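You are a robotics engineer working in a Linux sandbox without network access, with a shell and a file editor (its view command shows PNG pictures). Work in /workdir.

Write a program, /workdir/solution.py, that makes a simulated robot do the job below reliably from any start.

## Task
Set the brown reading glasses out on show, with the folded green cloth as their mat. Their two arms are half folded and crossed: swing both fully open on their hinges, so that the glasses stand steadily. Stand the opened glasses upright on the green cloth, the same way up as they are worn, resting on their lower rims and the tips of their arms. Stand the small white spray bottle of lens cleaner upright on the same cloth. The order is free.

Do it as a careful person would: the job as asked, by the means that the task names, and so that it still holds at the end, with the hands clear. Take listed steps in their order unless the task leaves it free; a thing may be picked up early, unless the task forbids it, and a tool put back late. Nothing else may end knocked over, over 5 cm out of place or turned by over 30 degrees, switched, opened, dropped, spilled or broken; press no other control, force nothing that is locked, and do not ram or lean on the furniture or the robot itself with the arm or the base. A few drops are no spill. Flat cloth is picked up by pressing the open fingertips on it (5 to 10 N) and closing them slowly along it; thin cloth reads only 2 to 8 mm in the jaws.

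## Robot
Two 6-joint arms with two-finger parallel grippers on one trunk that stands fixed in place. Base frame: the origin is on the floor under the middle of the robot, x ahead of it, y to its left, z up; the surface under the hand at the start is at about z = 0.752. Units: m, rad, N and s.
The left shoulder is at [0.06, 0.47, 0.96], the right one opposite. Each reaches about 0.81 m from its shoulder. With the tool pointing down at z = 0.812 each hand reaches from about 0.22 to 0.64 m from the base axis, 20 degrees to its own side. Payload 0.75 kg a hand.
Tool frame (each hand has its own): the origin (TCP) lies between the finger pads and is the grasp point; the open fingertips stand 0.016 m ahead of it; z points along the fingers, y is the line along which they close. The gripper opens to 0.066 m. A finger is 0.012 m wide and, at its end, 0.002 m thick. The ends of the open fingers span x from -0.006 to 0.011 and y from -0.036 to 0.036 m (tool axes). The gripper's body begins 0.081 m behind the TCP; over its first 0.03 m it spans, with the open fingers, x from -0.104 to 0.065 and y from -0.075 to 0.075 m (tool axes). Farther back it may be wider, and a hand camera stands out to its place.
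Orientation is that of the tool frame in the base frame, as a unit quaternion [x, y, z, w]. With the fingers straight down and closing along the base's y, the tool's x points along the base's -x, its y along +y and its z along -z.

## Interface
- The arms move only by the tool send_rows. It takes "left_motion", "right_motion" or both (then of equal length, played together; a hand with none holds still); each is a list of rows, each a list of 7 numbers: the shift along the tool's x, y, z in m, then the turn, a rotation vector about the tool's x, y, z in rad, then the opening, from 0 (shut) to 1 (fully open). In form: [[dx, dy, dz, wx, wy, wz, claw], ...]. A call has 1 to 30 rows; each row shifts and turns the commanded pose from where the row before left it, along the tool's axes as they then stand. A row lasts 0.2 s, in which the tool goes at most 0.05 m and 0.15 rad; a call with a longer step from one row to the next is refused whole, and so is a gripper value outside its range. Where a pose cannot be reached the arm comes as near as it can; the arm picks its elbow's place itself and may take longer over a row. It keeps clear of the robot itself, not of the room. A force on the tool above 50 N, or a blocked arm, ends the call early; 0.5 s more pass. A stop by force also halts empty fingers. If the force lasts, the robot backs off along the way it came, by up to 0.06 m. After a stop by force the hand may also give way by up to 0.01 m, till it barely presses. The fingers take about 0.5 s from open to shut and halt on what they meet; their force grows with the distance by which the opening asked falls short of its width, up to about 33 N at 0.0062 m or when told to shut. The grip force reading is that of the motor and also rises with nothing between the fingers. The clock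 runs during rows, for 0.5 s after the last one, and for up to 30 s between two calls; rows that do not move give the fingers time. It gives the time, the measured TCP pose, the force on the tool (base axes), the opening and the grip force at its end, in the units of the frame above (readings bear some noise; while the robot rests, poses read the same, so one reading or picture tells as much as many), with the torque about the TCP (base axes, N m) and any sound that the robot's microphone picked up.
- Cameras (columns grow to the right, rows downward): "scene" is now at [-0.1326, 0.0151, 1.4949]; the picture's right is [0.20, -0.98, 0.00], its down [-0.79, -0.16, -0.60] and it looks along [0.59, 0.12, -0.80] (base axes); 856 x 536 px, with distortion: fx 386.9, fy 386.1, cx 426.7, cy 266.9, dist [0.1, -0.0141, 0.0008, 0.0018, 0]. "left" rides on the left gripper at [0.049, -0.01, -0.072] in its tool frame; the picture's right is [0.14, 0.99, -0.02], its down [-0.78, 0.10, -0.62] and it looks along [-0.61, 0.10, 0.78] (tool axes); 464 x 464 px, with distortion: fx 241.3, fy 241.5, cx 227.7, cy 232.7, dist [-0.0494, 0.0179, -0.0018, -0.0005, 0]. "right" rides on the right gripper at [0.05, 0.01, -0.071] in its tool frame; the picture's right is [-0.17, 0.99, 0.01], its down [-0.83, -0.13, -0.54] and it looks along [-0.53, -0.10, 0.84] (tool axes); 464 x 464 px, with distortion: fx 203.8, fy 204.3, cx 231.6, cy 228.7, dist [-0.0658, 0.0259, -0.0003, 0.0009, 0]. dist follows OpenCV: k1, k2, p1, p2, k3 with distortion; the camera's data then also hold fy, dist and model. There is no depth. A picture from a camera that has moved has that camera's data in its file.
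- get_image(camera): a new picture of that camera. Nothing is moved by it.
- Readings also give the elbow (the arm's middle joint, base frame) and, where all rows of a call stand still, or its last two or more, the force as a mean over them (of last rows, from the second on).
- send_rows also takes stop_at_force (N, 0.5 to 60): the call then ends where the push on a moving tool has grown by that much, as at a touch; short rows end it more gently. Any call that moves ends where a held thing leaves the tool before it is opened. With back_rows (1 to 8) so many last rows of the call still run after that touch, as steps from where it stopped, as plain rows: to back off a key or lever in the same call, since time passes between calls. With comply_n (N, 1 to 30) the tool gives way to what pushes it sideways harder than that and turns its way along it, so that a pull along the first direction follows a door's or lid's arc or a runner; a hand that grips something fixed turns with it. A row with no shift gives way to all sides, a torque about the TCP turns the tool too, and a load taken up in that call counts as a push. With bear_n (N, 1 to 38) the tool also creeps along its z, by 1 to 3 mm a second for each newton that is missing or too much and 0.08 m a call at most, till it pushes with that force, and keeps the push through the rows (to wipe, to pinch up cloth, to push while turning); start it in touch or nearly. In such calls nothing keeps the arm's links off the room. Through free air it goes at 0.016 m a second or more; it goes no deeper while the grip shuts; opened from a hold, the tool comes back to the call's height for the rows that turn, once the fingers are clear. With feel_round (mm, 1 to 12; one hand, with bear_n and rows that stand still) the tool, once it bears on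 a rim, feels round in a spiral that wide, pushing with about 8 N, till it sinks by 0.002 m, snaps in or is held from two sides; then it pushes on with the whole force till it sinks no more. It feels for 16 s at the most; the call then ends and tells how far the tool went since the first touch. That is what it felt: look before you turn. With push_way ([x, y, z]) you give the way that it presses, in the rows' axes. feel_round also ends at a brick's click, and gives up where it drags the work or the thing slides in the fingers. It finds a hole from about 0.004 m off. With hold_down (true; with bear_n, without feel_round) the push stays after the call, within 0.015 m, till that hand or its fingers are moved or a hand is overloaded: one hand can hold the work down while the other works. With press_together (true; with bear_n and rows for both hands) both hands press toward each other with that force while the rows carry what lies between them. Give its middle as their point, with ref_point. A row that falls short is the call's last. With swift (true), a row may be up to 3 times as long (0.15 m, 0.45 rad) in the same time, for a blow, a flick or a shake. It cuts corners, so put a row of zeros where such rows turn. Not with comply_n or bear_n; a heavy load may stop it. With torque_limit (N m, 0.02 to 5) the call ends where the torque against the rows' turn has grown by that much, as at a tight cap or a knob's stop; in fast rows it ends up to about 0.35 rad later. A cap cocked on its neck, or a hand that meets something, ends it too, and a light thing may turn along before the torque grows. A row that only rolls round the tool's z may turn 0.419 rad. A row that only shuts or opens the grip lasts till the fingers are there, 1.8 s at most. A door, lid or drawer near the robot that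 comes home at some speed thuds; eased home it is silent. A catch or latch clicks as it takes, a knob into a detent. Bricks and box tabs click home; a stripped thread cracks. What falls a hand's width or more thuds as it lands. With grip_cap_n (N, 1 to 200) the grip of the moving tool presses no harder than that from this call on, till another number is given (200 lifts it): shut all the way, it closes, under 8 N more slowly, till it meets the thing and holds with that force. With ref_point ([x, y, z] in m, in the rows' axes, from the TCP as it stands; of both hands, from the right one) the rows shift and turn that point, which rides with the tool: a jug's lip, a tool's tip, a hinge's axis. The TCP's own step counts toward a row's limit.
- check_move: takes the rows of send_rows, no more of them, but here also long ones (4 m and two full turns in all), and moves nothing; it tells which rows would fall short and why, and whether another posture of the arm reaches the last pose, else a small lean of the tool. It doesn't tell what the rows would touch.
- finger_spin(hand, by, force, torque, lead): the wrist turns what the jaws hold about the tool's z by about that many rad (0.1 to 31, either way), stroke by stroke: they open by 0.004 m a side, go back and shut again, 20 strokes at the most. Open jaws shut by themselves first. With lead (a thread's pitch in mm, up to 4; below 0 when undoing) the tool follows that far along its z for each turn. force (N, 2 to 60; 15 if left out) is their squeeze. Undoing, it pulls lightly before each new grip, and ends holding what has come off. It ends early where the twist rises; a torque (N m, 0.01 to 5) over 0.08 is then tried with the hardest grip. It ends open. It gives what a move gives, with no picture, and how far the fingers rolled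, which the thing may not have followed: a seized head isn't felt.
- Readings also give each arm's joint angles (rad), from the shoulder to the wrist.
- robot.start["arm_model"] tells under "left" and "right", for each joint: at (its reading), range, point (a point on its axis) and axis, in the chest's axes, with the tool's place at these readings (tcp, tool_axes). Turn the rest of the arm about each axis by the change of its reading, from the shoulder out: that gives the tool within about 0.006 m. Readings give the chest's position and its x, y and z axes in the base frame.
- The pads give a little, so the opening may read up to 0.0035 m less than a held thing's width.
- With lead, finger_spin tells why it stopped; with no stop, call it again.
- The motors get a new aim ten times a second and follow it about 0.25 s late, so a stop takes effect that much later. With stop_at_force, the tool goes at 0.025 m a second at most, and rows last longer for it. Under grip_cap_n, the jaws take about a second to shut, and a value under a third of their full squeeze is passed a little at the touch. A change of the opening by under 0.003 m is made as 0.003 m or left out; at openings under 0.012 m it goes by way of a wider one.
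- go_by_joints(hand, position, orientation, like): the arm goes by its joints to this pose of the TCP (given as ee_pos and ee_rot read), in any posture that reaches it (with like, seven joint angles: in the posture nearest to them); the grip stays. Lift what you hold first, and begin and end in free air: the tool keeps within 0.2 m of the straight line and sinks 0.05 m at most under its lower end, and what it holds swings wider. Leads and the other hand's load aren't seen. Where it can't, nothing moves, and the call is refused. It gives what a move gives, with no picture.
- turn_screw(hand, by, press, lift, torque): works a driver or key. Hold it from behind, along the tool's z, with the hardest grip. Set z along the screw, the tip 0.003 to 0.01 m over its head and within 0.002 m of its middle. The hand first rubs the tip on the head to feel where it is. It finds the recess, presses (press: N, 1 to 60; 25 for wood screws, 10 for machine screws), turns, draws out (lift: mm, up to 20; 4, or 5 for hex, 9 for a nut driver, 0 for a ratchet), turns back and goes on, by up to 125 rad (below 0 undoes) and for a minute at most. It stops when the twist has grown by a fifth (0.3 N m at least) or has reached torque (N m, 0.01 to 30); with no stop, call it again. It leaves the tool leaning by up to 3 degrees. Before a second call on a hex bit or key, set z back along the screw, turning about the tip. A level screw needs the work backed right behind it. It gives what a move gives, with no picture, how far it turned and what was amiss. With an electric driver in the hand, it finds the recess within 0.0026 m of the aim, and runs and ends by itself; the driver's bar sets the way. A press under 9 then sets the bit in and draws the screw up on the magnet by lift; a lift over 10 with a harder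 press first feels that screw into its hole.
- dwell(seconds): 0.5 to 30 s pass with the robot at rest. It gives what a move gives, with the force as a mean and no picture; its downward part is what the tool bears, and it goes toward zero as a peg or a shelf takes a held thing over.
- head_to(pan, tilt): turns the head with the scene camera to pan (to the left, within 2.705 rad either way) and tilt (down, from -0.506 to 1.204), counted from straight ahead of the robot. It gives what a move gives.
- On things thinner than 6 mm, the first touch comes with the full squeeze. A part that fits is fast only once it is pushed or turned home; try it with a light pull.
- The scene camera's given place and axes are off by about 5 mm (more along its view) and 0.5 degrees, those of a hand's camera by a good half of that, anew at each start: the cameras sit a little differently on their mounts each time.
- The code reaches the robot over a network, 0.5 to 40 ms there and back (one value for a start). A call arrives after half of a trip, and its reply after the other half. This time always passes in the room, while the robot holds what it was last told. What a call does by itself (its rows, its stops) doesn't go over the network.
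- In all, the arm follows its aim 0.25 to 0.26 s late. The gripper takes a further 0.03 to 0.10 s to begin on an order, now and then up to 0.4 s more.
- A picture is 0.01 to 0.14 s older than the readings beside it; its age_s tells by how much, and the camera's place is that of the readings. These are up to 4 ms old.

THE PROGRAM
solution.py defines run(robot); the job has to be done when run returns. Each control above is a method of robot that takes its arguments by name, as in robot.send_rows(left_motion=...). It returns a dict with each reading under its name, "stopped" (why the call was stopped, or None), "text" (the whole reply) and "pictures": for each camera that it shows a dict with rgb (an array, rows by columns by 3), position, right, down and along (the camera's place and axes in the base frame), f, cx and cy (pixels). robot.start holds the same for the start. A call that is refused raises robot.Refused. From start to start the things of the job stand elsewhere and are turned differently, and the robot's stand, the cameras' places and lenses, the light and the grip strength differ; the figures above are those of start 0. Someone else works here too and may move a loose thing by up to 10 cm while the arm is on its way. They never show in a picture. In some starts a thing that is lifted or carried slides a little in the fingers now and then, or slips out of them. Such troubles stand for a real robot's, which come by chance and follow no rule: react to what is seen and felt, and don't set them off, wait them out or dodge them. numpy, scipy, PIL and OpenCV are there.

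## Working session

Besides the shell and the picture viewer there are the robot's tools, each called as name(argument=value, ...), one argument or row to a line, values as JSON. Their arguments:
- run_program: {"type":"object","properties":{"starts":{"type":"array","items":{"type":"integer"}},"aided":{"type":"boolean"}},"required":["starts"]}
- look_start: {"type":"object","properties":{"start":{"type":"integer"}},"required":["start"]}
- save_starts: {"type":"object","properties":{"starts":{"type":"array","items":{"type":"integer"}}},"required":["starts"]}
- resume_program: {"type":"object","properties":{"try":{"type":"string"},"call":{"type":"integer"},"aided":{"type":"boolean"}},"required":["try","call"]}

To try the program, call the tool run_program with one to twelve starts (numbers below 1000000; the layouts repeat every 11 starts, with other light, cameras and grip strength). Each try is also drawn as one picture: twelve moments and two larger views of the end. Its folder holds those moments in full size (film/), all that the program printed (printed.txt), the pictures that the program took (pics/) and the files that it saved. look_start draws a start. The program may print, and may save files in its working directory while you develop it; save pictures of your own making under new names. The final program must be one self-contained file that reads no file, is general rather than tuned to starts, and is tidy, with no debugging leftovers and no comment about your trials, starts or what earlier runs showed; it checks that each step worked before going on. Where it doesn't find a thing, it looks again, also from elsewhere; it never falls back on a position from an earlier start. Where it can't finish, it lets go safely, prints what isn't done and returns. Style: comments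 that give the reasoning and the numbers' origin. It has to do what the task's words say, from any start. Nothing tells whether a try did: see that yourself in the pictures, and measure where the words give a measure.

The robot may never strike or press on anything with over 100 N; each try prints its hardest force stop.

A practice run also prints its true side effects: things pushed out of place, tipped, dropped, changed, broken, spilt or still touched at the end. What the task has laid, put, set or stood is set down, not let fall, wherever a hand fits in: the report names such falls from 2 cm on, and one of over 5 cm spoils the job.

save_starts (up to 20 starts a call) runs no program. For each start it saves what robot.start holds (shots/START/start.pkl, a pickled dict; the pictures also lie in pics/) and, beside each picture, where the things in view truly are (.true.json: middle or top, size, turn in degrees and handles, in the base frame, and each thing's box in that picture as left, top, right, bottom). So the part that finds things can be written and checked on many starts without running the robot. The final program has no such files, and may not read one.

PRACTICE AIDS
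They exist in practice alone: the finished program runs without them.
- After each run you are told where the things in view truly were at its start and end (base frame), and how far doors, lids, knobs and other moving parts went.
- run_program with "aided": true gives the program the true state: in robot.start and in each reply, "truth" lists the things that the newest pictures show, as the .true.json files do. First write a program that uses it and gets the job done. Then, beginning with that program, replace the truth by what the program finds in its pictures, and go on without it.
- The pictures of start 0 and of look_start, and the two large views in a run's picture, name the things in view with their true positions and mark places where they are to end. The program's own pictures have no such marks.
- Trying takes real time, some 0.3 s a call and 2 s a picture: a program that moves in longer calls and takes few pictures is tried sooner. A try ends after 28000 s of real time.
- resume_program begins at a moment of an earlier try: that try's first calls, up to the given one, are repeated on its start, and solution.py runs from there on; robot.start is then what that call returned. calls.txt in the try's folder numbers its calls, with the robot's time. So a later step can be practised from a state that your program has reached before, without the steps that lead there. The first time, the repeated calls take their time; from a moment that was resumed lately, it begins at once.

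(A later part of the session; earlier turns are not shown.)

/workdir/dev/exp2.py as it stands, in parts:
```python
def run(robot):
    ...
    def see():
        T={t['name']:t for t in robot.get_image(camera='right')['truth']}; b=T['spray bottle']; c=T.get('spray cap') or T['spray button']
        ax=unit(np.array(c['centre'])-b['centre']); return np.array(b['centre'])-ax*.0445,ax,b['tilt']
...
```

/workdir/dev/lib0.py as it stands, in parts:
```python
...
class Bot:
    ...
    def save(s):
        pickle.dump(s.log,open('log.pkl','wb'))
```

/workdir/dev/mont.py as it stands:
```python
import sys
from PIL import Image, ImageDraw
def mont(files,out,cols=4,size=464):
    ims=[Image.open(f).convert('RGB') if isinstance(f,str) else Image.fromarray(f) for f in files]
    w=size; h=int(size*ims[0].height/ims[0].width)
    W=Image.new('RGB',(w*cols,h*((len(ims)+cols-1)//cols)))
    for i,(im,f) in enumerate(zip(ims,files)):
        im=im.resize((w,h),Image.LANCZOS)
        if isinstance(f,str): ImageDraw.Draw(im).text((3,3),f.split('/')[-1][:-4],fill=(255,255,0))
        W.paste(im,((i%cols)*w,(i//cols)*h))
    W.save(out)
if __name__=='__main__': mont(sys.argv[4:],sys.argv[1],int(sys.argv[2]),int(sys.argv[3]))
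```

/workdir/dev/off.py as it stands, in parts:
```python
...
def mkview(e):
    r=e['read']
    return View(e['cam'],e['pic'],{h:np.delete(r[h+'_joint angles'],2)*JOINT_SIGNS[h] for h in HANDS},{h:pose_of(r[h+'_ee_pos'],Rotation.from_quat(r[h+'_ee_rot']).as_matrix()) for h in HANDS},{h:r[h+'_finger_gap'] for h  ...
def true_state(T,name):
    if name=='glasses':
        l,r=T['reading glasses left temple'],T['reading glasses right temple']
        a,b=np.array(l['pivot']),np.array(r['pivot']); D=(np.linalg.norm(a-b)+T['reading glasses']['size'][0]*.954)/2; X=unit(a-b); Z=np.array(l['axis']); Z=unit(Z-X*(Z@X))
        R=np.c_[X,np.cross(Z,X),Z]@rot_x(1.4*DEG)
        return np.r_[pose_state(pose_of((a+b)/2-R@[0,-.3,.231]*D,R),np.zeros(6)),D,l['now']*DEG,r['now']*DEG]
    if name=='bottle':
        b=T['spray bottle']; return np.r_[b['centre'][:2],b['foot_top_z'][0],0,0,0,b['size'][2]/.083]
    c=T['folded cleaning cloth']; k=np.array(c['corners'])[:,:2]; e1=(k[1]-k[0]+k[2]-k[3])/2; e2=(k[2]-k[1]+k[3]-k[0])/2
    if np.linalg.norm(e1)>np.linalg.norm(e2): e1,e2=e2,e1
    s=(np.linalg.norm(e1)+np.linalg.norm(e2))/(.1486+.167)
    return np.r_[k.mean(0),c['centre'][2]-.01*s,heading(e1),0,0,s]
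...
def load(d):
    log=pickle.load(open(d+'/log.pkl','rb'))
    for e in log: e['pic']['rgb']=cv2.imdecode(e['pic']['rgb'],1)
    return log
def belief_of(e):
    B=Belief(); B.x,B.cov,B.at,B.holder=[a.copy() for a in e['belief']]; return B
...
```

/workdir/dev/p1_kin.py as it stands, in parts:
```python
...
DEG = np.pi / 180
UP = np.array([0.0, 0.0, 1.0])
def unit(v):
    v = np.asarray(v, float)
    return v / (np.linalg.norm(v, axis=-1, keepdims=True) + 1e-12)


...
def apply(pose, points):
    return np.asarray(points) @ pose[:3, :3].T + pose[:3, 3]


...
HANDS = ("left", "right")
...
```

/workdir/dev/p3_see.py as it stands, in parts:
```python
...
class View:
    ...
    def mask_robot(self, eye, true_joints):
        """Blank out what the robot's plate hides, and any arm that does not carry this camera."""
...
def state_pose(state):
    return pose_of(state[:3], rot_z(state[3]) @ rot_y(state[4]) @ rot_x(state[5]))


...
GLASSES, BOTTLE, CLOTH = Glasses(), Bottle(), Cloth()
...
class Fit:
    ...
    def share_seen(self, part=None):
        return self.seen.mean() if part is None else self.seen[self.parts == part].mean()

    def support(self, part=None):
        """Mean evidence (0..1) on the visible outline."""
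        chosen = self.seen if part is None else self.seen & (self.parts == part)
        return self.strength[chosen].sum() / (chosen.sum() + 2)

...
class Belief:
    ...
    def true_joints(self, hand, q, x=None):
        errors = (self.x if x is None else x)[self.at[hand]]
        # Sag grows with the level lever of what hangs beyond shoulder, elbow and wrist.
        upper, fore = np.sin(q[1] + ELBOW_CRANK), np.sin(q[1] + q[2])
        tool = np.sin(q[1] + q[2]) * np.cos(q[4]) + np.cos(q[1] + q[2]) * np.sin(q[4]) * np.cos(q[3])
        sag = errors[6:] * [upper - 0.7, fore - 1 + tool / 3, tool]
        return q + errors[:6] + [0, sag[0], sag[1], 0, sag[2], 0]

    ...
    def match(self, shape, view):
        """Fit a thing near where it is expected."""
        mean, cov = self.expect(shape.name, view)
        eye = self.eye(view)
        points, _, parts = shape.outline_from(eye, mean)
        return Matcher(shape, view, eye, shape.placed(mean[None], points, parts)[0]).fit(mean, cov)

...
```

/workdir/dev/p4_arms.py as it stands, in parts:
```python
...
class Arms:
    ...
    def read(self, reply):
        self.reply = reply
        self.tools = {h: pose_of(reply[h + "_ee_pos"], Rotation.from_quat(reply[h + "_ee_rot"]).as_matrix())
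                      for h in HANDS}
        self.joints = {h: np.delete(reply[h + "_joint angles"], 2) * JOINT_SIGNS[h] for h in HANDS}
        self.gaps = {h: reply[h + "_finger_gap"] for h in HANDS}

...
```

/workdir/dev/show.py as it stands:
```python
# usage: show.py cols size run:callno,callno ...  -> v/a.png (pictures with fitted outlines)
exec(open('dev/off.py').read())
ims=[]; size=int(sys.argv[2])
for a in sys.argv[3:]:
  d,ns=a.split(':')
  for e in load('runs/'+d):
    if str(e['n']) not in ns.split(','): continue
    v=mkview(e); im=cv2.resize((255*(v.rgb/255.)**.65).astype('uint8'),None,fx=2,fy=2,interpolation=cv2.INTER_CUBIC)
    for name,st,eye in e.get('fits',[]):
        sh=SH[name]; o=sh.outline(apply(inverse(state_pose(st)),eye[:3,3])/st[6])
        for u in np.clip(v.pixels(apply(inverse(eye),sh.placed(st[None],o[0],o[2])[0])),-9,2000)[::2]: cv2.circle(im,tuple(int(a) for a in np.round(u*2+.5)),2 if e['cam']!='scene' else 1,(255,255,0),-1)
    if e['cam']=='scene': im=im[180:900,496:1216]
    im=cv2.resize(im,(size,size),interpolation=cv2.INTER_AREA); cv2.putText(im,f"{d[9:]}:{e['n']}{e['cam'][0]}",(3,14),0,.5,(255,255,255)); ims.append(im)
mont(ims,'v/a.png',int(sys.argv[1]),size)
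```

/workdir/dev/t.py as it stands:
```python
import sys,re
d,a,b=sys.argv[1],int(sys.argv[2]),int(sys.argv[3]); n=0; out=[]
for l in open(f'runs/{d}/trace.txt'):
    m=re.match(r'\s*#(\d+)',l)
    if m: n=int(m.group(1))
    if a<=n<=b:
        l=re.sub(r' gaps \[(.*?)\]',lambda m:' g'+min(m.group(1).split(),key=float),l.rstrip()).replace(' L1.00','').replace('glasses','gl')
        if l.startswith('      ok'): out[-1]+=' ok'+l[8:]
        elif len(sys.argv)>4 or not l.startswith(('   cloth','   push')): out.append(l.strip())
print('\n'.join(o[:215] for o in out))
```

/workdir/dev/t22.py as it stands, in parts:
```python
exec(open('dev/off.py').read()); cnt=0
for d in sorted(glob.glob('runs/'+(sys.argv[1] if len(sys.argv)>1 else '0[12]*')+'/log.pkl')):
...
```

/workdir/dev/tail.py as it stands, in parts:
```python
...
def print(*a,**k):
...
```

```bash
cd /workdir && cat > dev/r.py <<'E'
import glob,sys,collections,re
R=collections.defaultdict(list)
for f in sorted(glob.glob(f'runs/{sys.argv[1]}*/res.txt')):
    for l in open(f):
        v=re.findall(r'-?[\d.]+(?:e-?\d+)?|None',l); R[tuple(v[2:-4])].append(f"s{f.split('start')[1][:-8]}({int(float(v[0]))},{int(float(v[1]))}):{v[-4]}>{v[-3]}/{v[-2]}")
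for k,v in R.items(): print(k,*v)
E
python dev/r.py 028; python dev/t.py 028_start105 0 60 | cut -c1-185 | head -34
```

```text
('0.002', '0.0145') s0(-13,-13):1>1/0 s0(-39,13):0>1/0 s0(13,39):1>1/0 s100(39,13):1>0/0 s100(-39,-13):0>1/2 s100(13,13):1>1/1 s4(39,39):2>1/-1
('-0.001', '0.007') s0(13,13):2>4/-4 s0(39,13):3>2/-2 s0(-39,-13):1>1/0 s100(39,39):2>4/-2 s100(13,-39):1>1/-1 s4(-13,-39):1>1/-2
('0', '0.0001') s0(39,39):0>10/-3 s0(-13,-39):2>3/-1 s0(-13,13):1>2/0 s0(39,-13):1>1/1 s100(13,39):0>5/1 s100(39,-13):0>0/1 s4(-39,39):90>90/0
('-0.001', '0.0145') s0(13,-13):7>2/-8 s0(13,-39):3>3/-1 s0(-13,39):5>0/-2 s100(-13,-39):1>0/0 s100(-13,39):1>1/-1 s4(39,-39):15>10/-6 s4(39,-39):48>94/-96
#0 t=0 find cloth
#4 search cloth scene ['1.00/0.67@[0.42 0.52]', '1.00/0.67@[0.42 0.52]', '1.00/0.67@[0.42 0.52]'] ok [396 495 788 27 0 0 106] err [2.0 -17.7 -8.3 0.2 0.1 0.0 -1.5]
#6 l:cloth sup 0.65 seen 0.94 sur 1.7 [0.65] g66.0
#6 l:cloth sup 0.47 seen 0.94 sur 3.1 [0.47] g66.0
#6 l:cloth sup 0.47 seen 0.96 sur 2.0 [0.47] g66.0
#6 l:cloth sup 0.46 seen 0.96 sur 2.2 [0.46] g66.0
#6 l:cloth sup 0.65 seen 0.94 sur 1.7 [0.65] g66.0 ok [393 500 791 27 0 -0 106] err [-0.5 -12.9 -5.2 -0.4 0.2 -0.1 -1.1]
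#6 t=14 find gl
#9 search gl scene ['0.80/0.50@[0.61 0.40]', '0.58/0.34@[0.60 0.43]', '0.45/0.30@[0.63 0.34]'] ok [614 398 792 157 0 -0 135 34 39] err [-3.3 -8.9 -6.3 -0.6 0.1 -0.1 -4.6 -0.1 -1.0] fold
#11 l:gl sup 0.61 seen 1.00 sur 2.2 [0.61 0.59 0.56] g66.0 ok [616 402 794 157 0 0 137 35 39] err [-1.5 -4.8 -3.9 -0.2 0.1 -0.1 -2.9 0.5 -0.7] fold [34.3 40.0]
#11 t=26 find bottle
#14 search bottle scene ['0.32/0.44@[0.68 0.44]', '0.29/0.47@[0.60 -0.57]', '0.29/0.48@[0.60 -0.57]']
#16 search bottle scene ['0.47/0.42@[0.55 -0.18]', '0.43/0.71@[0.62 0.61]', '0.42/0.68@[0.62 0.61]'] ok [552 -177 793 160 0 0 105] err [-82.3 -798.2 -4.8 0.0 0.0 0.3 -2.3]
#18 r:bottle sup 0.51 seen 1.00 sur 4.6 L0.00 [0.56 0.34 0.65] g66.0
#20 r:bottle sup 0.39 seen 1.00 sur 2.8 L0.82 [0.19 0.46 0.55] g66.0 ok [554 -183 790 158 0 0 105] err [-79.6 -803.7 -8.3 0.0 0.1 0.3 -2.6]
#20 t=42 pick_up bottle
grasp right z [-0.43 0.25 -0.87] x [0.75 -0.43 -0.50]
#22 r:bottle sup 0.42 seen 1.00 sur 2.3 L0.58 [0.17 0.59 0.50] g66.0 ok [561 -187 788 155 0 1 105] err [-73.3 -807.9 -9.5 0.0 0.3 0.6 -2.6]
#24 r:bottle sup 0.31 seen 1.00 sur 2.5 L0.65 [0.31 0.17 0.52] g66.0
Setback: the bottle: not where expected
#24 t=55 free_hands
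#24 t=55 find bottle
#26 search bottle right ['0.54/0.49@[0.54 -0.29]L', '0.52/0.52@[0.56 -0.09]L', '0.51/0.51@[0.57 -0.08]L'] ok [537 -292 805 -174 -0 90 104] err [-96.9 -913.0 7.0 0.0 -0.0 89.9 -2.8]
#28 r:bottle sup 0.50 seen 1.00 sur 4.7 L0.69 [0.45 0.64 0.22] g66.0 ok [542 -292 806 -173 0 90 104] err [-92.1 -912.5 7.7 0.0 0.0 89.6 -3.4]
#28 t=64 pick_up bottle
grasp right z [0.00 -0.87 -0.50] x [-0.00 0.50 -0.87]
#30 r:bottle sup 0.51 seen 1.00 sur 2.7 L0.68 [0.44 0.66 0.28] g66.0 ok [543 -294 806 -173 0 90 104] err [-91.0 -915.0 8.0 0.0 0.1 89.6 -3.5]
#32 r:bottle sup 0.41 seen 1.00 sur 2.2 L0.69 [0.25 0.64 0.22] g66.0 ok [547 -291 808 -173 0 90 103] err [-87.2 -911.8 9.6 0.0 0.1 89.7 -3.8]
#38 r:bottle sup 0.35 seen 1.00 sur 2.7 L0.64 [0.24 0.47 0.24] g66.0
#42 l:bottle sup 0.46 seen 0.75 sur 2.2 L0.00 [0.30 0.45 0.48] g0.0 ok [543 -244 865 160 5 8 103] err [-90.6 -864.6 67.1 0.0 4.6 8.5 -3.8]
#42 t=96 stand_on_cloth bottle right
#43 t=102 set_aside bottle right
#46 l:bottle sup 0.44 seen 0.78 sur 1.0 L0.00 [0.25 0.43 0.52] g0.0 ok [544 -243 867 163 6 8 103] err [-89.9 -864.2 69.0 0.0 5.9 8.2 -3.7]
#46 t=110 put_down bottle right
```

```bash
cd /workdir && cat runs/028_start4/res.txt | tr '\n' ';'; echo; python dev/t.py 028_start4 50 175 | cut -c1-160 | grep -v cloth | sed 's/ \[[0-9. ]*\] g/ g/' | head -50; python dev/show.py 4 350 028_start4:160,161,162,163,164,165,168,169,170,171,172,173,174
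```

```text
[39. 39.] 0.002 0.0145 2 1 -1 36;[-13. -39.] -0.001 0.007 1 1 -2 64;[-39.  39.] 0 0.0001 90 90 0 121;[ 39. -39.] -0.001 0.0145 15 10 -6 163;[ 39. -39.] -0.001 0.0145 48 94 -96 180;
#50 l:bottle sup 0.74 seen 0.65 sur 1.3 L0.31 g65.9
#55 r:bottle sup 0.84 seen 0.42 sur 1.0 L0.80 g32.0 ok [313 28 826 -165 0 -1 108] err [-0.6 -1.5 -0.6 0.0 0.2 -1.8 1.7]
#55 t=109 put_down bottle left
#65 r:bottle sup 0.76 seen 0.47 sur 1.8 L0.00 g44.8 ok [308 27 800 -166 5 -11 108] err [-1.3 -1.6 -1.6 0.0 4.8 -11.8 1.6]
Setback: the bottle would not stand
#67 t=123 free_hands
#69 r:bottle sup 0.72 seen 0.73 sur 3.8 L0.63 g32.0 ok [302 33 819 -138 22 -16 108] err [-3.4 4.9 -5.4 0.0 22.2 -23.9 1.7]
#69 t=125 set_aside bottle left
#73 r:bottle sup 0.41 seen 0.76 sur 3.0 L0.00 g32.0 ok [412 -191 831 -91 -12 2 108] err [2.3 -27.7 7.8 0.0 -12.4 -30.6 1.8]
#73 t=138 put_down bottle left
#84 r:bottle sup 0.35 seen 0.78 sur 1.8 L0.00 g44.8
#88 l:bottle sup 0.45 seen 1.00 sur 4.2 L0.00 g65.6 ok [427 -173 789 -89 -0 0 108] err [-0.1 -24.6 8.2 0.0 -0.2 -89.8 1.9]
#88 t=156 pick_up bottle
grasp right z [0.50 0.00 -0.87] x [-0.87 0.00 -0.50]
#91 r:bottle sup 0.19 seen 1.00 sur 3.6 L0.00 g65.6
#93 r:bottle sup 0.54 seen 1.00 sur 1.7 L0.00 g65.6 ok [428 -173 788 -89 -0 0 108] err [0.6 -25.5 6.6 0.0 -0.2 -89.9 1.9]
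#95 r:bottle sup 0.35 seen 1.00 sur 2.9 L0.00 g65.6 ok [428 -171 788 -89 -0 0 108] err [0.7 -23.1 7.0 0.0 -0.2 -89.8 2.1]
#99 r:bottle sup 0.27 seen 0.71 sur 1.5 L0.00 g65.6
#104 l:bottle sup 0.27 seen 0.54 sur 3.1 L0.00 g0.6
#106 l:bottle sup 0.38 seen 0.71 sur 2.8 L0.00 g0.6 ok [426 -159 829 -95 12 0 108] err [-0.6 -11.3 48.0 0.0 12.2 -89.7 2.2]
#111 l:bottle sup 0.24 seen 0.59 sur 2.1 L0.12 g0.6
#113 l:bottle sup 0.17 seen 0.48 sur 1.0 L0.22 g0.6
Setback: the bottle: not where expected
#113 t=226 free_hands
#115 l:bottle sup 0.26 seen 0.65 sur 1.9 L0.00 g0.6
#117 l:bottle sup 0.13 seen 0.35 sur 0.3 L0.00 g0.6
#117 t=232 let_go bottle right
#123 t=238 find bottle
#127 search bottle left ['0.66/0.68@[0.27 -0.02]L', '0.65/0.67@[0.27 -0.01]L', '0.64/0.61@[0.24 0.04]L'] ok [271 -15 836 -177 -0 87 108] err [-156.3 133.5 54.7 
#129 l:bottle sup 0.55 seen 1.00 sur 4.1 L0.17 g30.7
#131 l:bottle sup 0.21 seen 1.00 sur 1.6 L0.18 g30.7
#134 search bottle scene ['0.80/0.90@[0.43 -0.19]L', '0.80/0.91@[0.43 -0.19]L', '0.64/0.66@[0.40 -0.08]L'] ok [434 -193 806 -165 0 90 108] err [7.4 -44.7 24.6 0
#136 r:bottle sup 0.87 seen 1.00 sur 1.9 L0.80 g65.6 ok [436 -194 804 -165 0 90 108] err [9.1 -46.2 23.4 0.0 0.0 0.3 2.3]
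#136 t=277 pick_up bottle
grasp left z [0.00 -0.71 -0.71] x [0.00 -0.71 0.71]
#139 l:bottle sup 0.86 seen 1.00 sur 1.5 L0.80 g65.6 ok [436 -196 805 -165 -0 90 108] err [9.5 -47.7 23.6 0.0 -0.0 0.0 2.4]
#141 l:bottle sup 0.85 seen 1.00 sur 1.5 L0.80 g65.6 ok [436 -196 805 -165 -0 90 108] err [9.4 -48.2 23.6 0.0 -0.0 -0.2 2.5]
#144 l:bottle sup 0.60 seen 0.79 sur 1.7 L0.41 g65.6
#151 r:bottle sup 0.73 seen 0.46 sur 2.5 g31.7 ok [353 -5 817 -41 -2 15 108] err [5.3 1.1 -5.4 0.0 -1.8 14.8 2.4]
#151 t=322 put_down bottle left
#164 r:bottle sup 0.69 seen 0.76 sur 1.2 L0.80 g44.8 ok [347 -13 801 -45 1 8 108] err [-2.4 -4.8 1.9 0.0 0.9 -2.0 2.5]
Setback: the bottle would not stand
#166 t=339 free_hands
#168 r:bottle sup 0.62 seen 0.82 sur 2.3 L0.24 g31.7 ok [353 -7 809 -46 -1 28 108] err [4.7 0.7 -6.6 0.0 -0.9 10.0 2.5]
#168 t=340 set_aside bottle left
#172 r:bottle sup 0.33 seen 0.94 sur 2.6 L0.00 g31.7
#174 r:bottle sup 0.61 seen 1.00 sur 3.3 L0.30 g31.7 ok [347 -6 810 -40 4 32 109] err [-0.9 1.8 -5.6 0.0 4.3 13.8 2.5]
#174 t=353 put_down bottle left
#175 !! ['stopped in row 6 (left hand): the force on the tool passed its limit at 50 N (the readings are from after the stop); the commanded pose is now the mea
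#175 t=356 let_go bottle left
```

View /workdir/v/a.png

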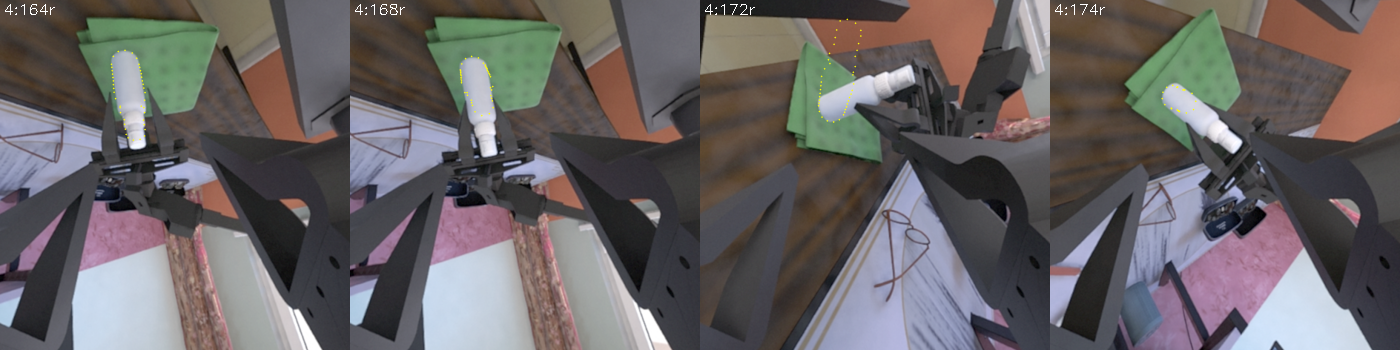

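```bash
cd /workdir && cat > dev/t23.py <<'E'
# collect bottle fits with truth -> dev/bset.pkl
exec(open('dev/off.py').read()); out=[]
for d in sorted(glob.glob('runs/01[78]*/log.pkl')+glob.glob('runs/0[2-9]*/log.pkl')):
    log=pickle.load(open(d,'rb')); T=None
    for e in log:
        if 'spray bottle' in e['truth']: T=e['truth']
        for (nm,st,eye),bf in zip(e.get('fits',[]),e.get('before',[])):
            if nm=='bottle' and e['cam']!='scene' and T:
                out.append(dict(d=d[5:-8],n=e['n'],cam=e['cam'],pic=e['pic'],read=e['read'],belief=bf,truth={k:v for k,v in T.items() if 'spray' in k},fresh=T is e['truth'],st=st,eye=eye))
pickle.dump(out,open('dev/bset.pkl','wb')); print(len(out))
E
python dev/t23.py; cat > dev/t24.py <<'E'
exec(open('dev/off.py').read()); np.set_printoptions(precision=2); R=[]
S=pickle.load(open('dev/bset.pkl','rb'))
for i,e in enumerate(S):
    e['pic']=dict(e['pic'],rgb=cv2.imdecode(e['pic']['rgb'],1)); v=mkview(e); B=belief_of(e); v.mask_robot(B.eye(v),{h:B.true_joints(h,v.joints[h]) for h in HANDS}); f=B.match(BOTTLE,v); e['pic']=None
    b=e['truth']['spray bottle']; P=state_pose(f.state); c=e['truth'].get('spray cap') or e['truth'].get('spray button'); ax=unit(np.subtract(c['centre'],b['centre'])) if c else UP
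    err=np.linalg.norm(apply(P,UP*.0415*f.state[6])-b['centre']); te=np.arccos(min(1,ax@P[:3,2]))/DEG if c else abs(np.arccos(P[2,2])/DEG-b['tilt'])
    R.append([i,err*1e3,te,f.support(),min(f.support(p) if f.seen[f.parts==p].sum()>8 else 1 for p in range(3)),f.likeness,f.share_seen(),np.linalg.norm(B.eye(v)[:3,3]-f.state[:3]),'bottle' in B.holder,getattr(f,'extra',0)])
R=np.array(R); np.save('/tmp/R.npy',R); good=(R[:,1]<16)&(R[:,2]<6); bad=(R[:,1]>22)|(R[:,2]>25); mid=~good&~bad
for nm,m in(('good far',good&(R[:,7]>.14)&(R[:,8]==0)),('good held',good&(R[:,8]==1)),('good near',good&(R[:,7]<.14))):
    print(nm,m.sum(),'sup',np.percentile(R[m,3],[0,3,10,50]),'min',np.percentile(R[m,4],[0,3,10,50]),'L',np.percentile(R[m,5],[0,3,10,50]))
print('bad',bad.sum(),*[f"{S[int(r[0])]['d'][9:]}:{S[int(r[0])]['n']} {r[3]:.2f}/{r[4]:.2f}/L{r[5]:.1f}" for r in sorted(R[bad],key=lambda r:-r[3])[:14]],sep=' | ')
print('mid',mid.sum(),*[f"{S[int(r[0])]['d'][1:3]}_{S[int(r[0])]['d'][9:]}:{S[int(r[0])]['n']} e{r[1]:.0f} t{r[2]:.0f} {r[3]:.2f}/{r[4]:.2f}/L{r[5]:.1f}" for r in R[mid][:16]],sep=' | ')
E
python dev/t24.py
```

```text
291
good far 148 sup [0.37 0.43 0.64 0.78] min [0.15 0.2  0.45 0.7 ] L [0.   0.54 0.75 1.  ]
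good held 35 sup [0.7  0.7  0.74 0.81] min [0.54 0.58 0.61 0.72] L [0.   0.   0.08 0.8 ]
good near 34 sup [0.4  0.6  0.64 0.74] min [0.19 0.47 0.52 0.66] L [0.2  0.21 0.39 0.78]
bad | 61 | 100:257 0.77/0.63/L0.0 | 4:69 0.72/0.57/L0.6 | 100:306 0.72/0.53/L0.2 | 100:318 0.72/0.65/L0.0 | 100:310 0.71/0.41/L1.0 | 100:302 0.70/0.54/L0.6 | 105:31 0.67/0.46/L0.0 | 110:16 0.67/0.45/L0.0 | 4:168 0.62/0.44/L0.2 | 4:174 0.61/0.50/L0.3 | 104:17 0.57/0.28/L0.0 | 105:97 0.57/0.33/L0.8 | 105:52 0.55/0.46/L0.3 | 4:129 0.55/0.19/L0.2
mid | 13 | 18_107:17 e20 t1 0.36/0.19/L0.5 | 18_107:72 e22 t2 0.36/0.25/L0.5 | 18_107:86 e17 t1 0.36/0.17/L0.5 | 18_107:90 e21 t2 0.33/0.22/L0.5 | 18_107:96 e19 t1 0.60/0.46/L0.4 | 18_107:98 e20 t2 0.19/0.10/L0.0 | 18_107:122 e13 t7 0.64/0.40/L0.1 | 28_0:454 e8 t15 0.82/0.73/L1.0 | 28_100:261 e6 t8 0.81/0.73/L0.8 | 28_4:65 e10 t12 0.76/0.54/L0.0 | 28_4:73 e16 t22 0.41/0.23/L0.0 | 28_4:151 e11 t14 0.73/0.65/L1.0 | 28_4:164 e12 t18 0.69/0.64/L0.8
```

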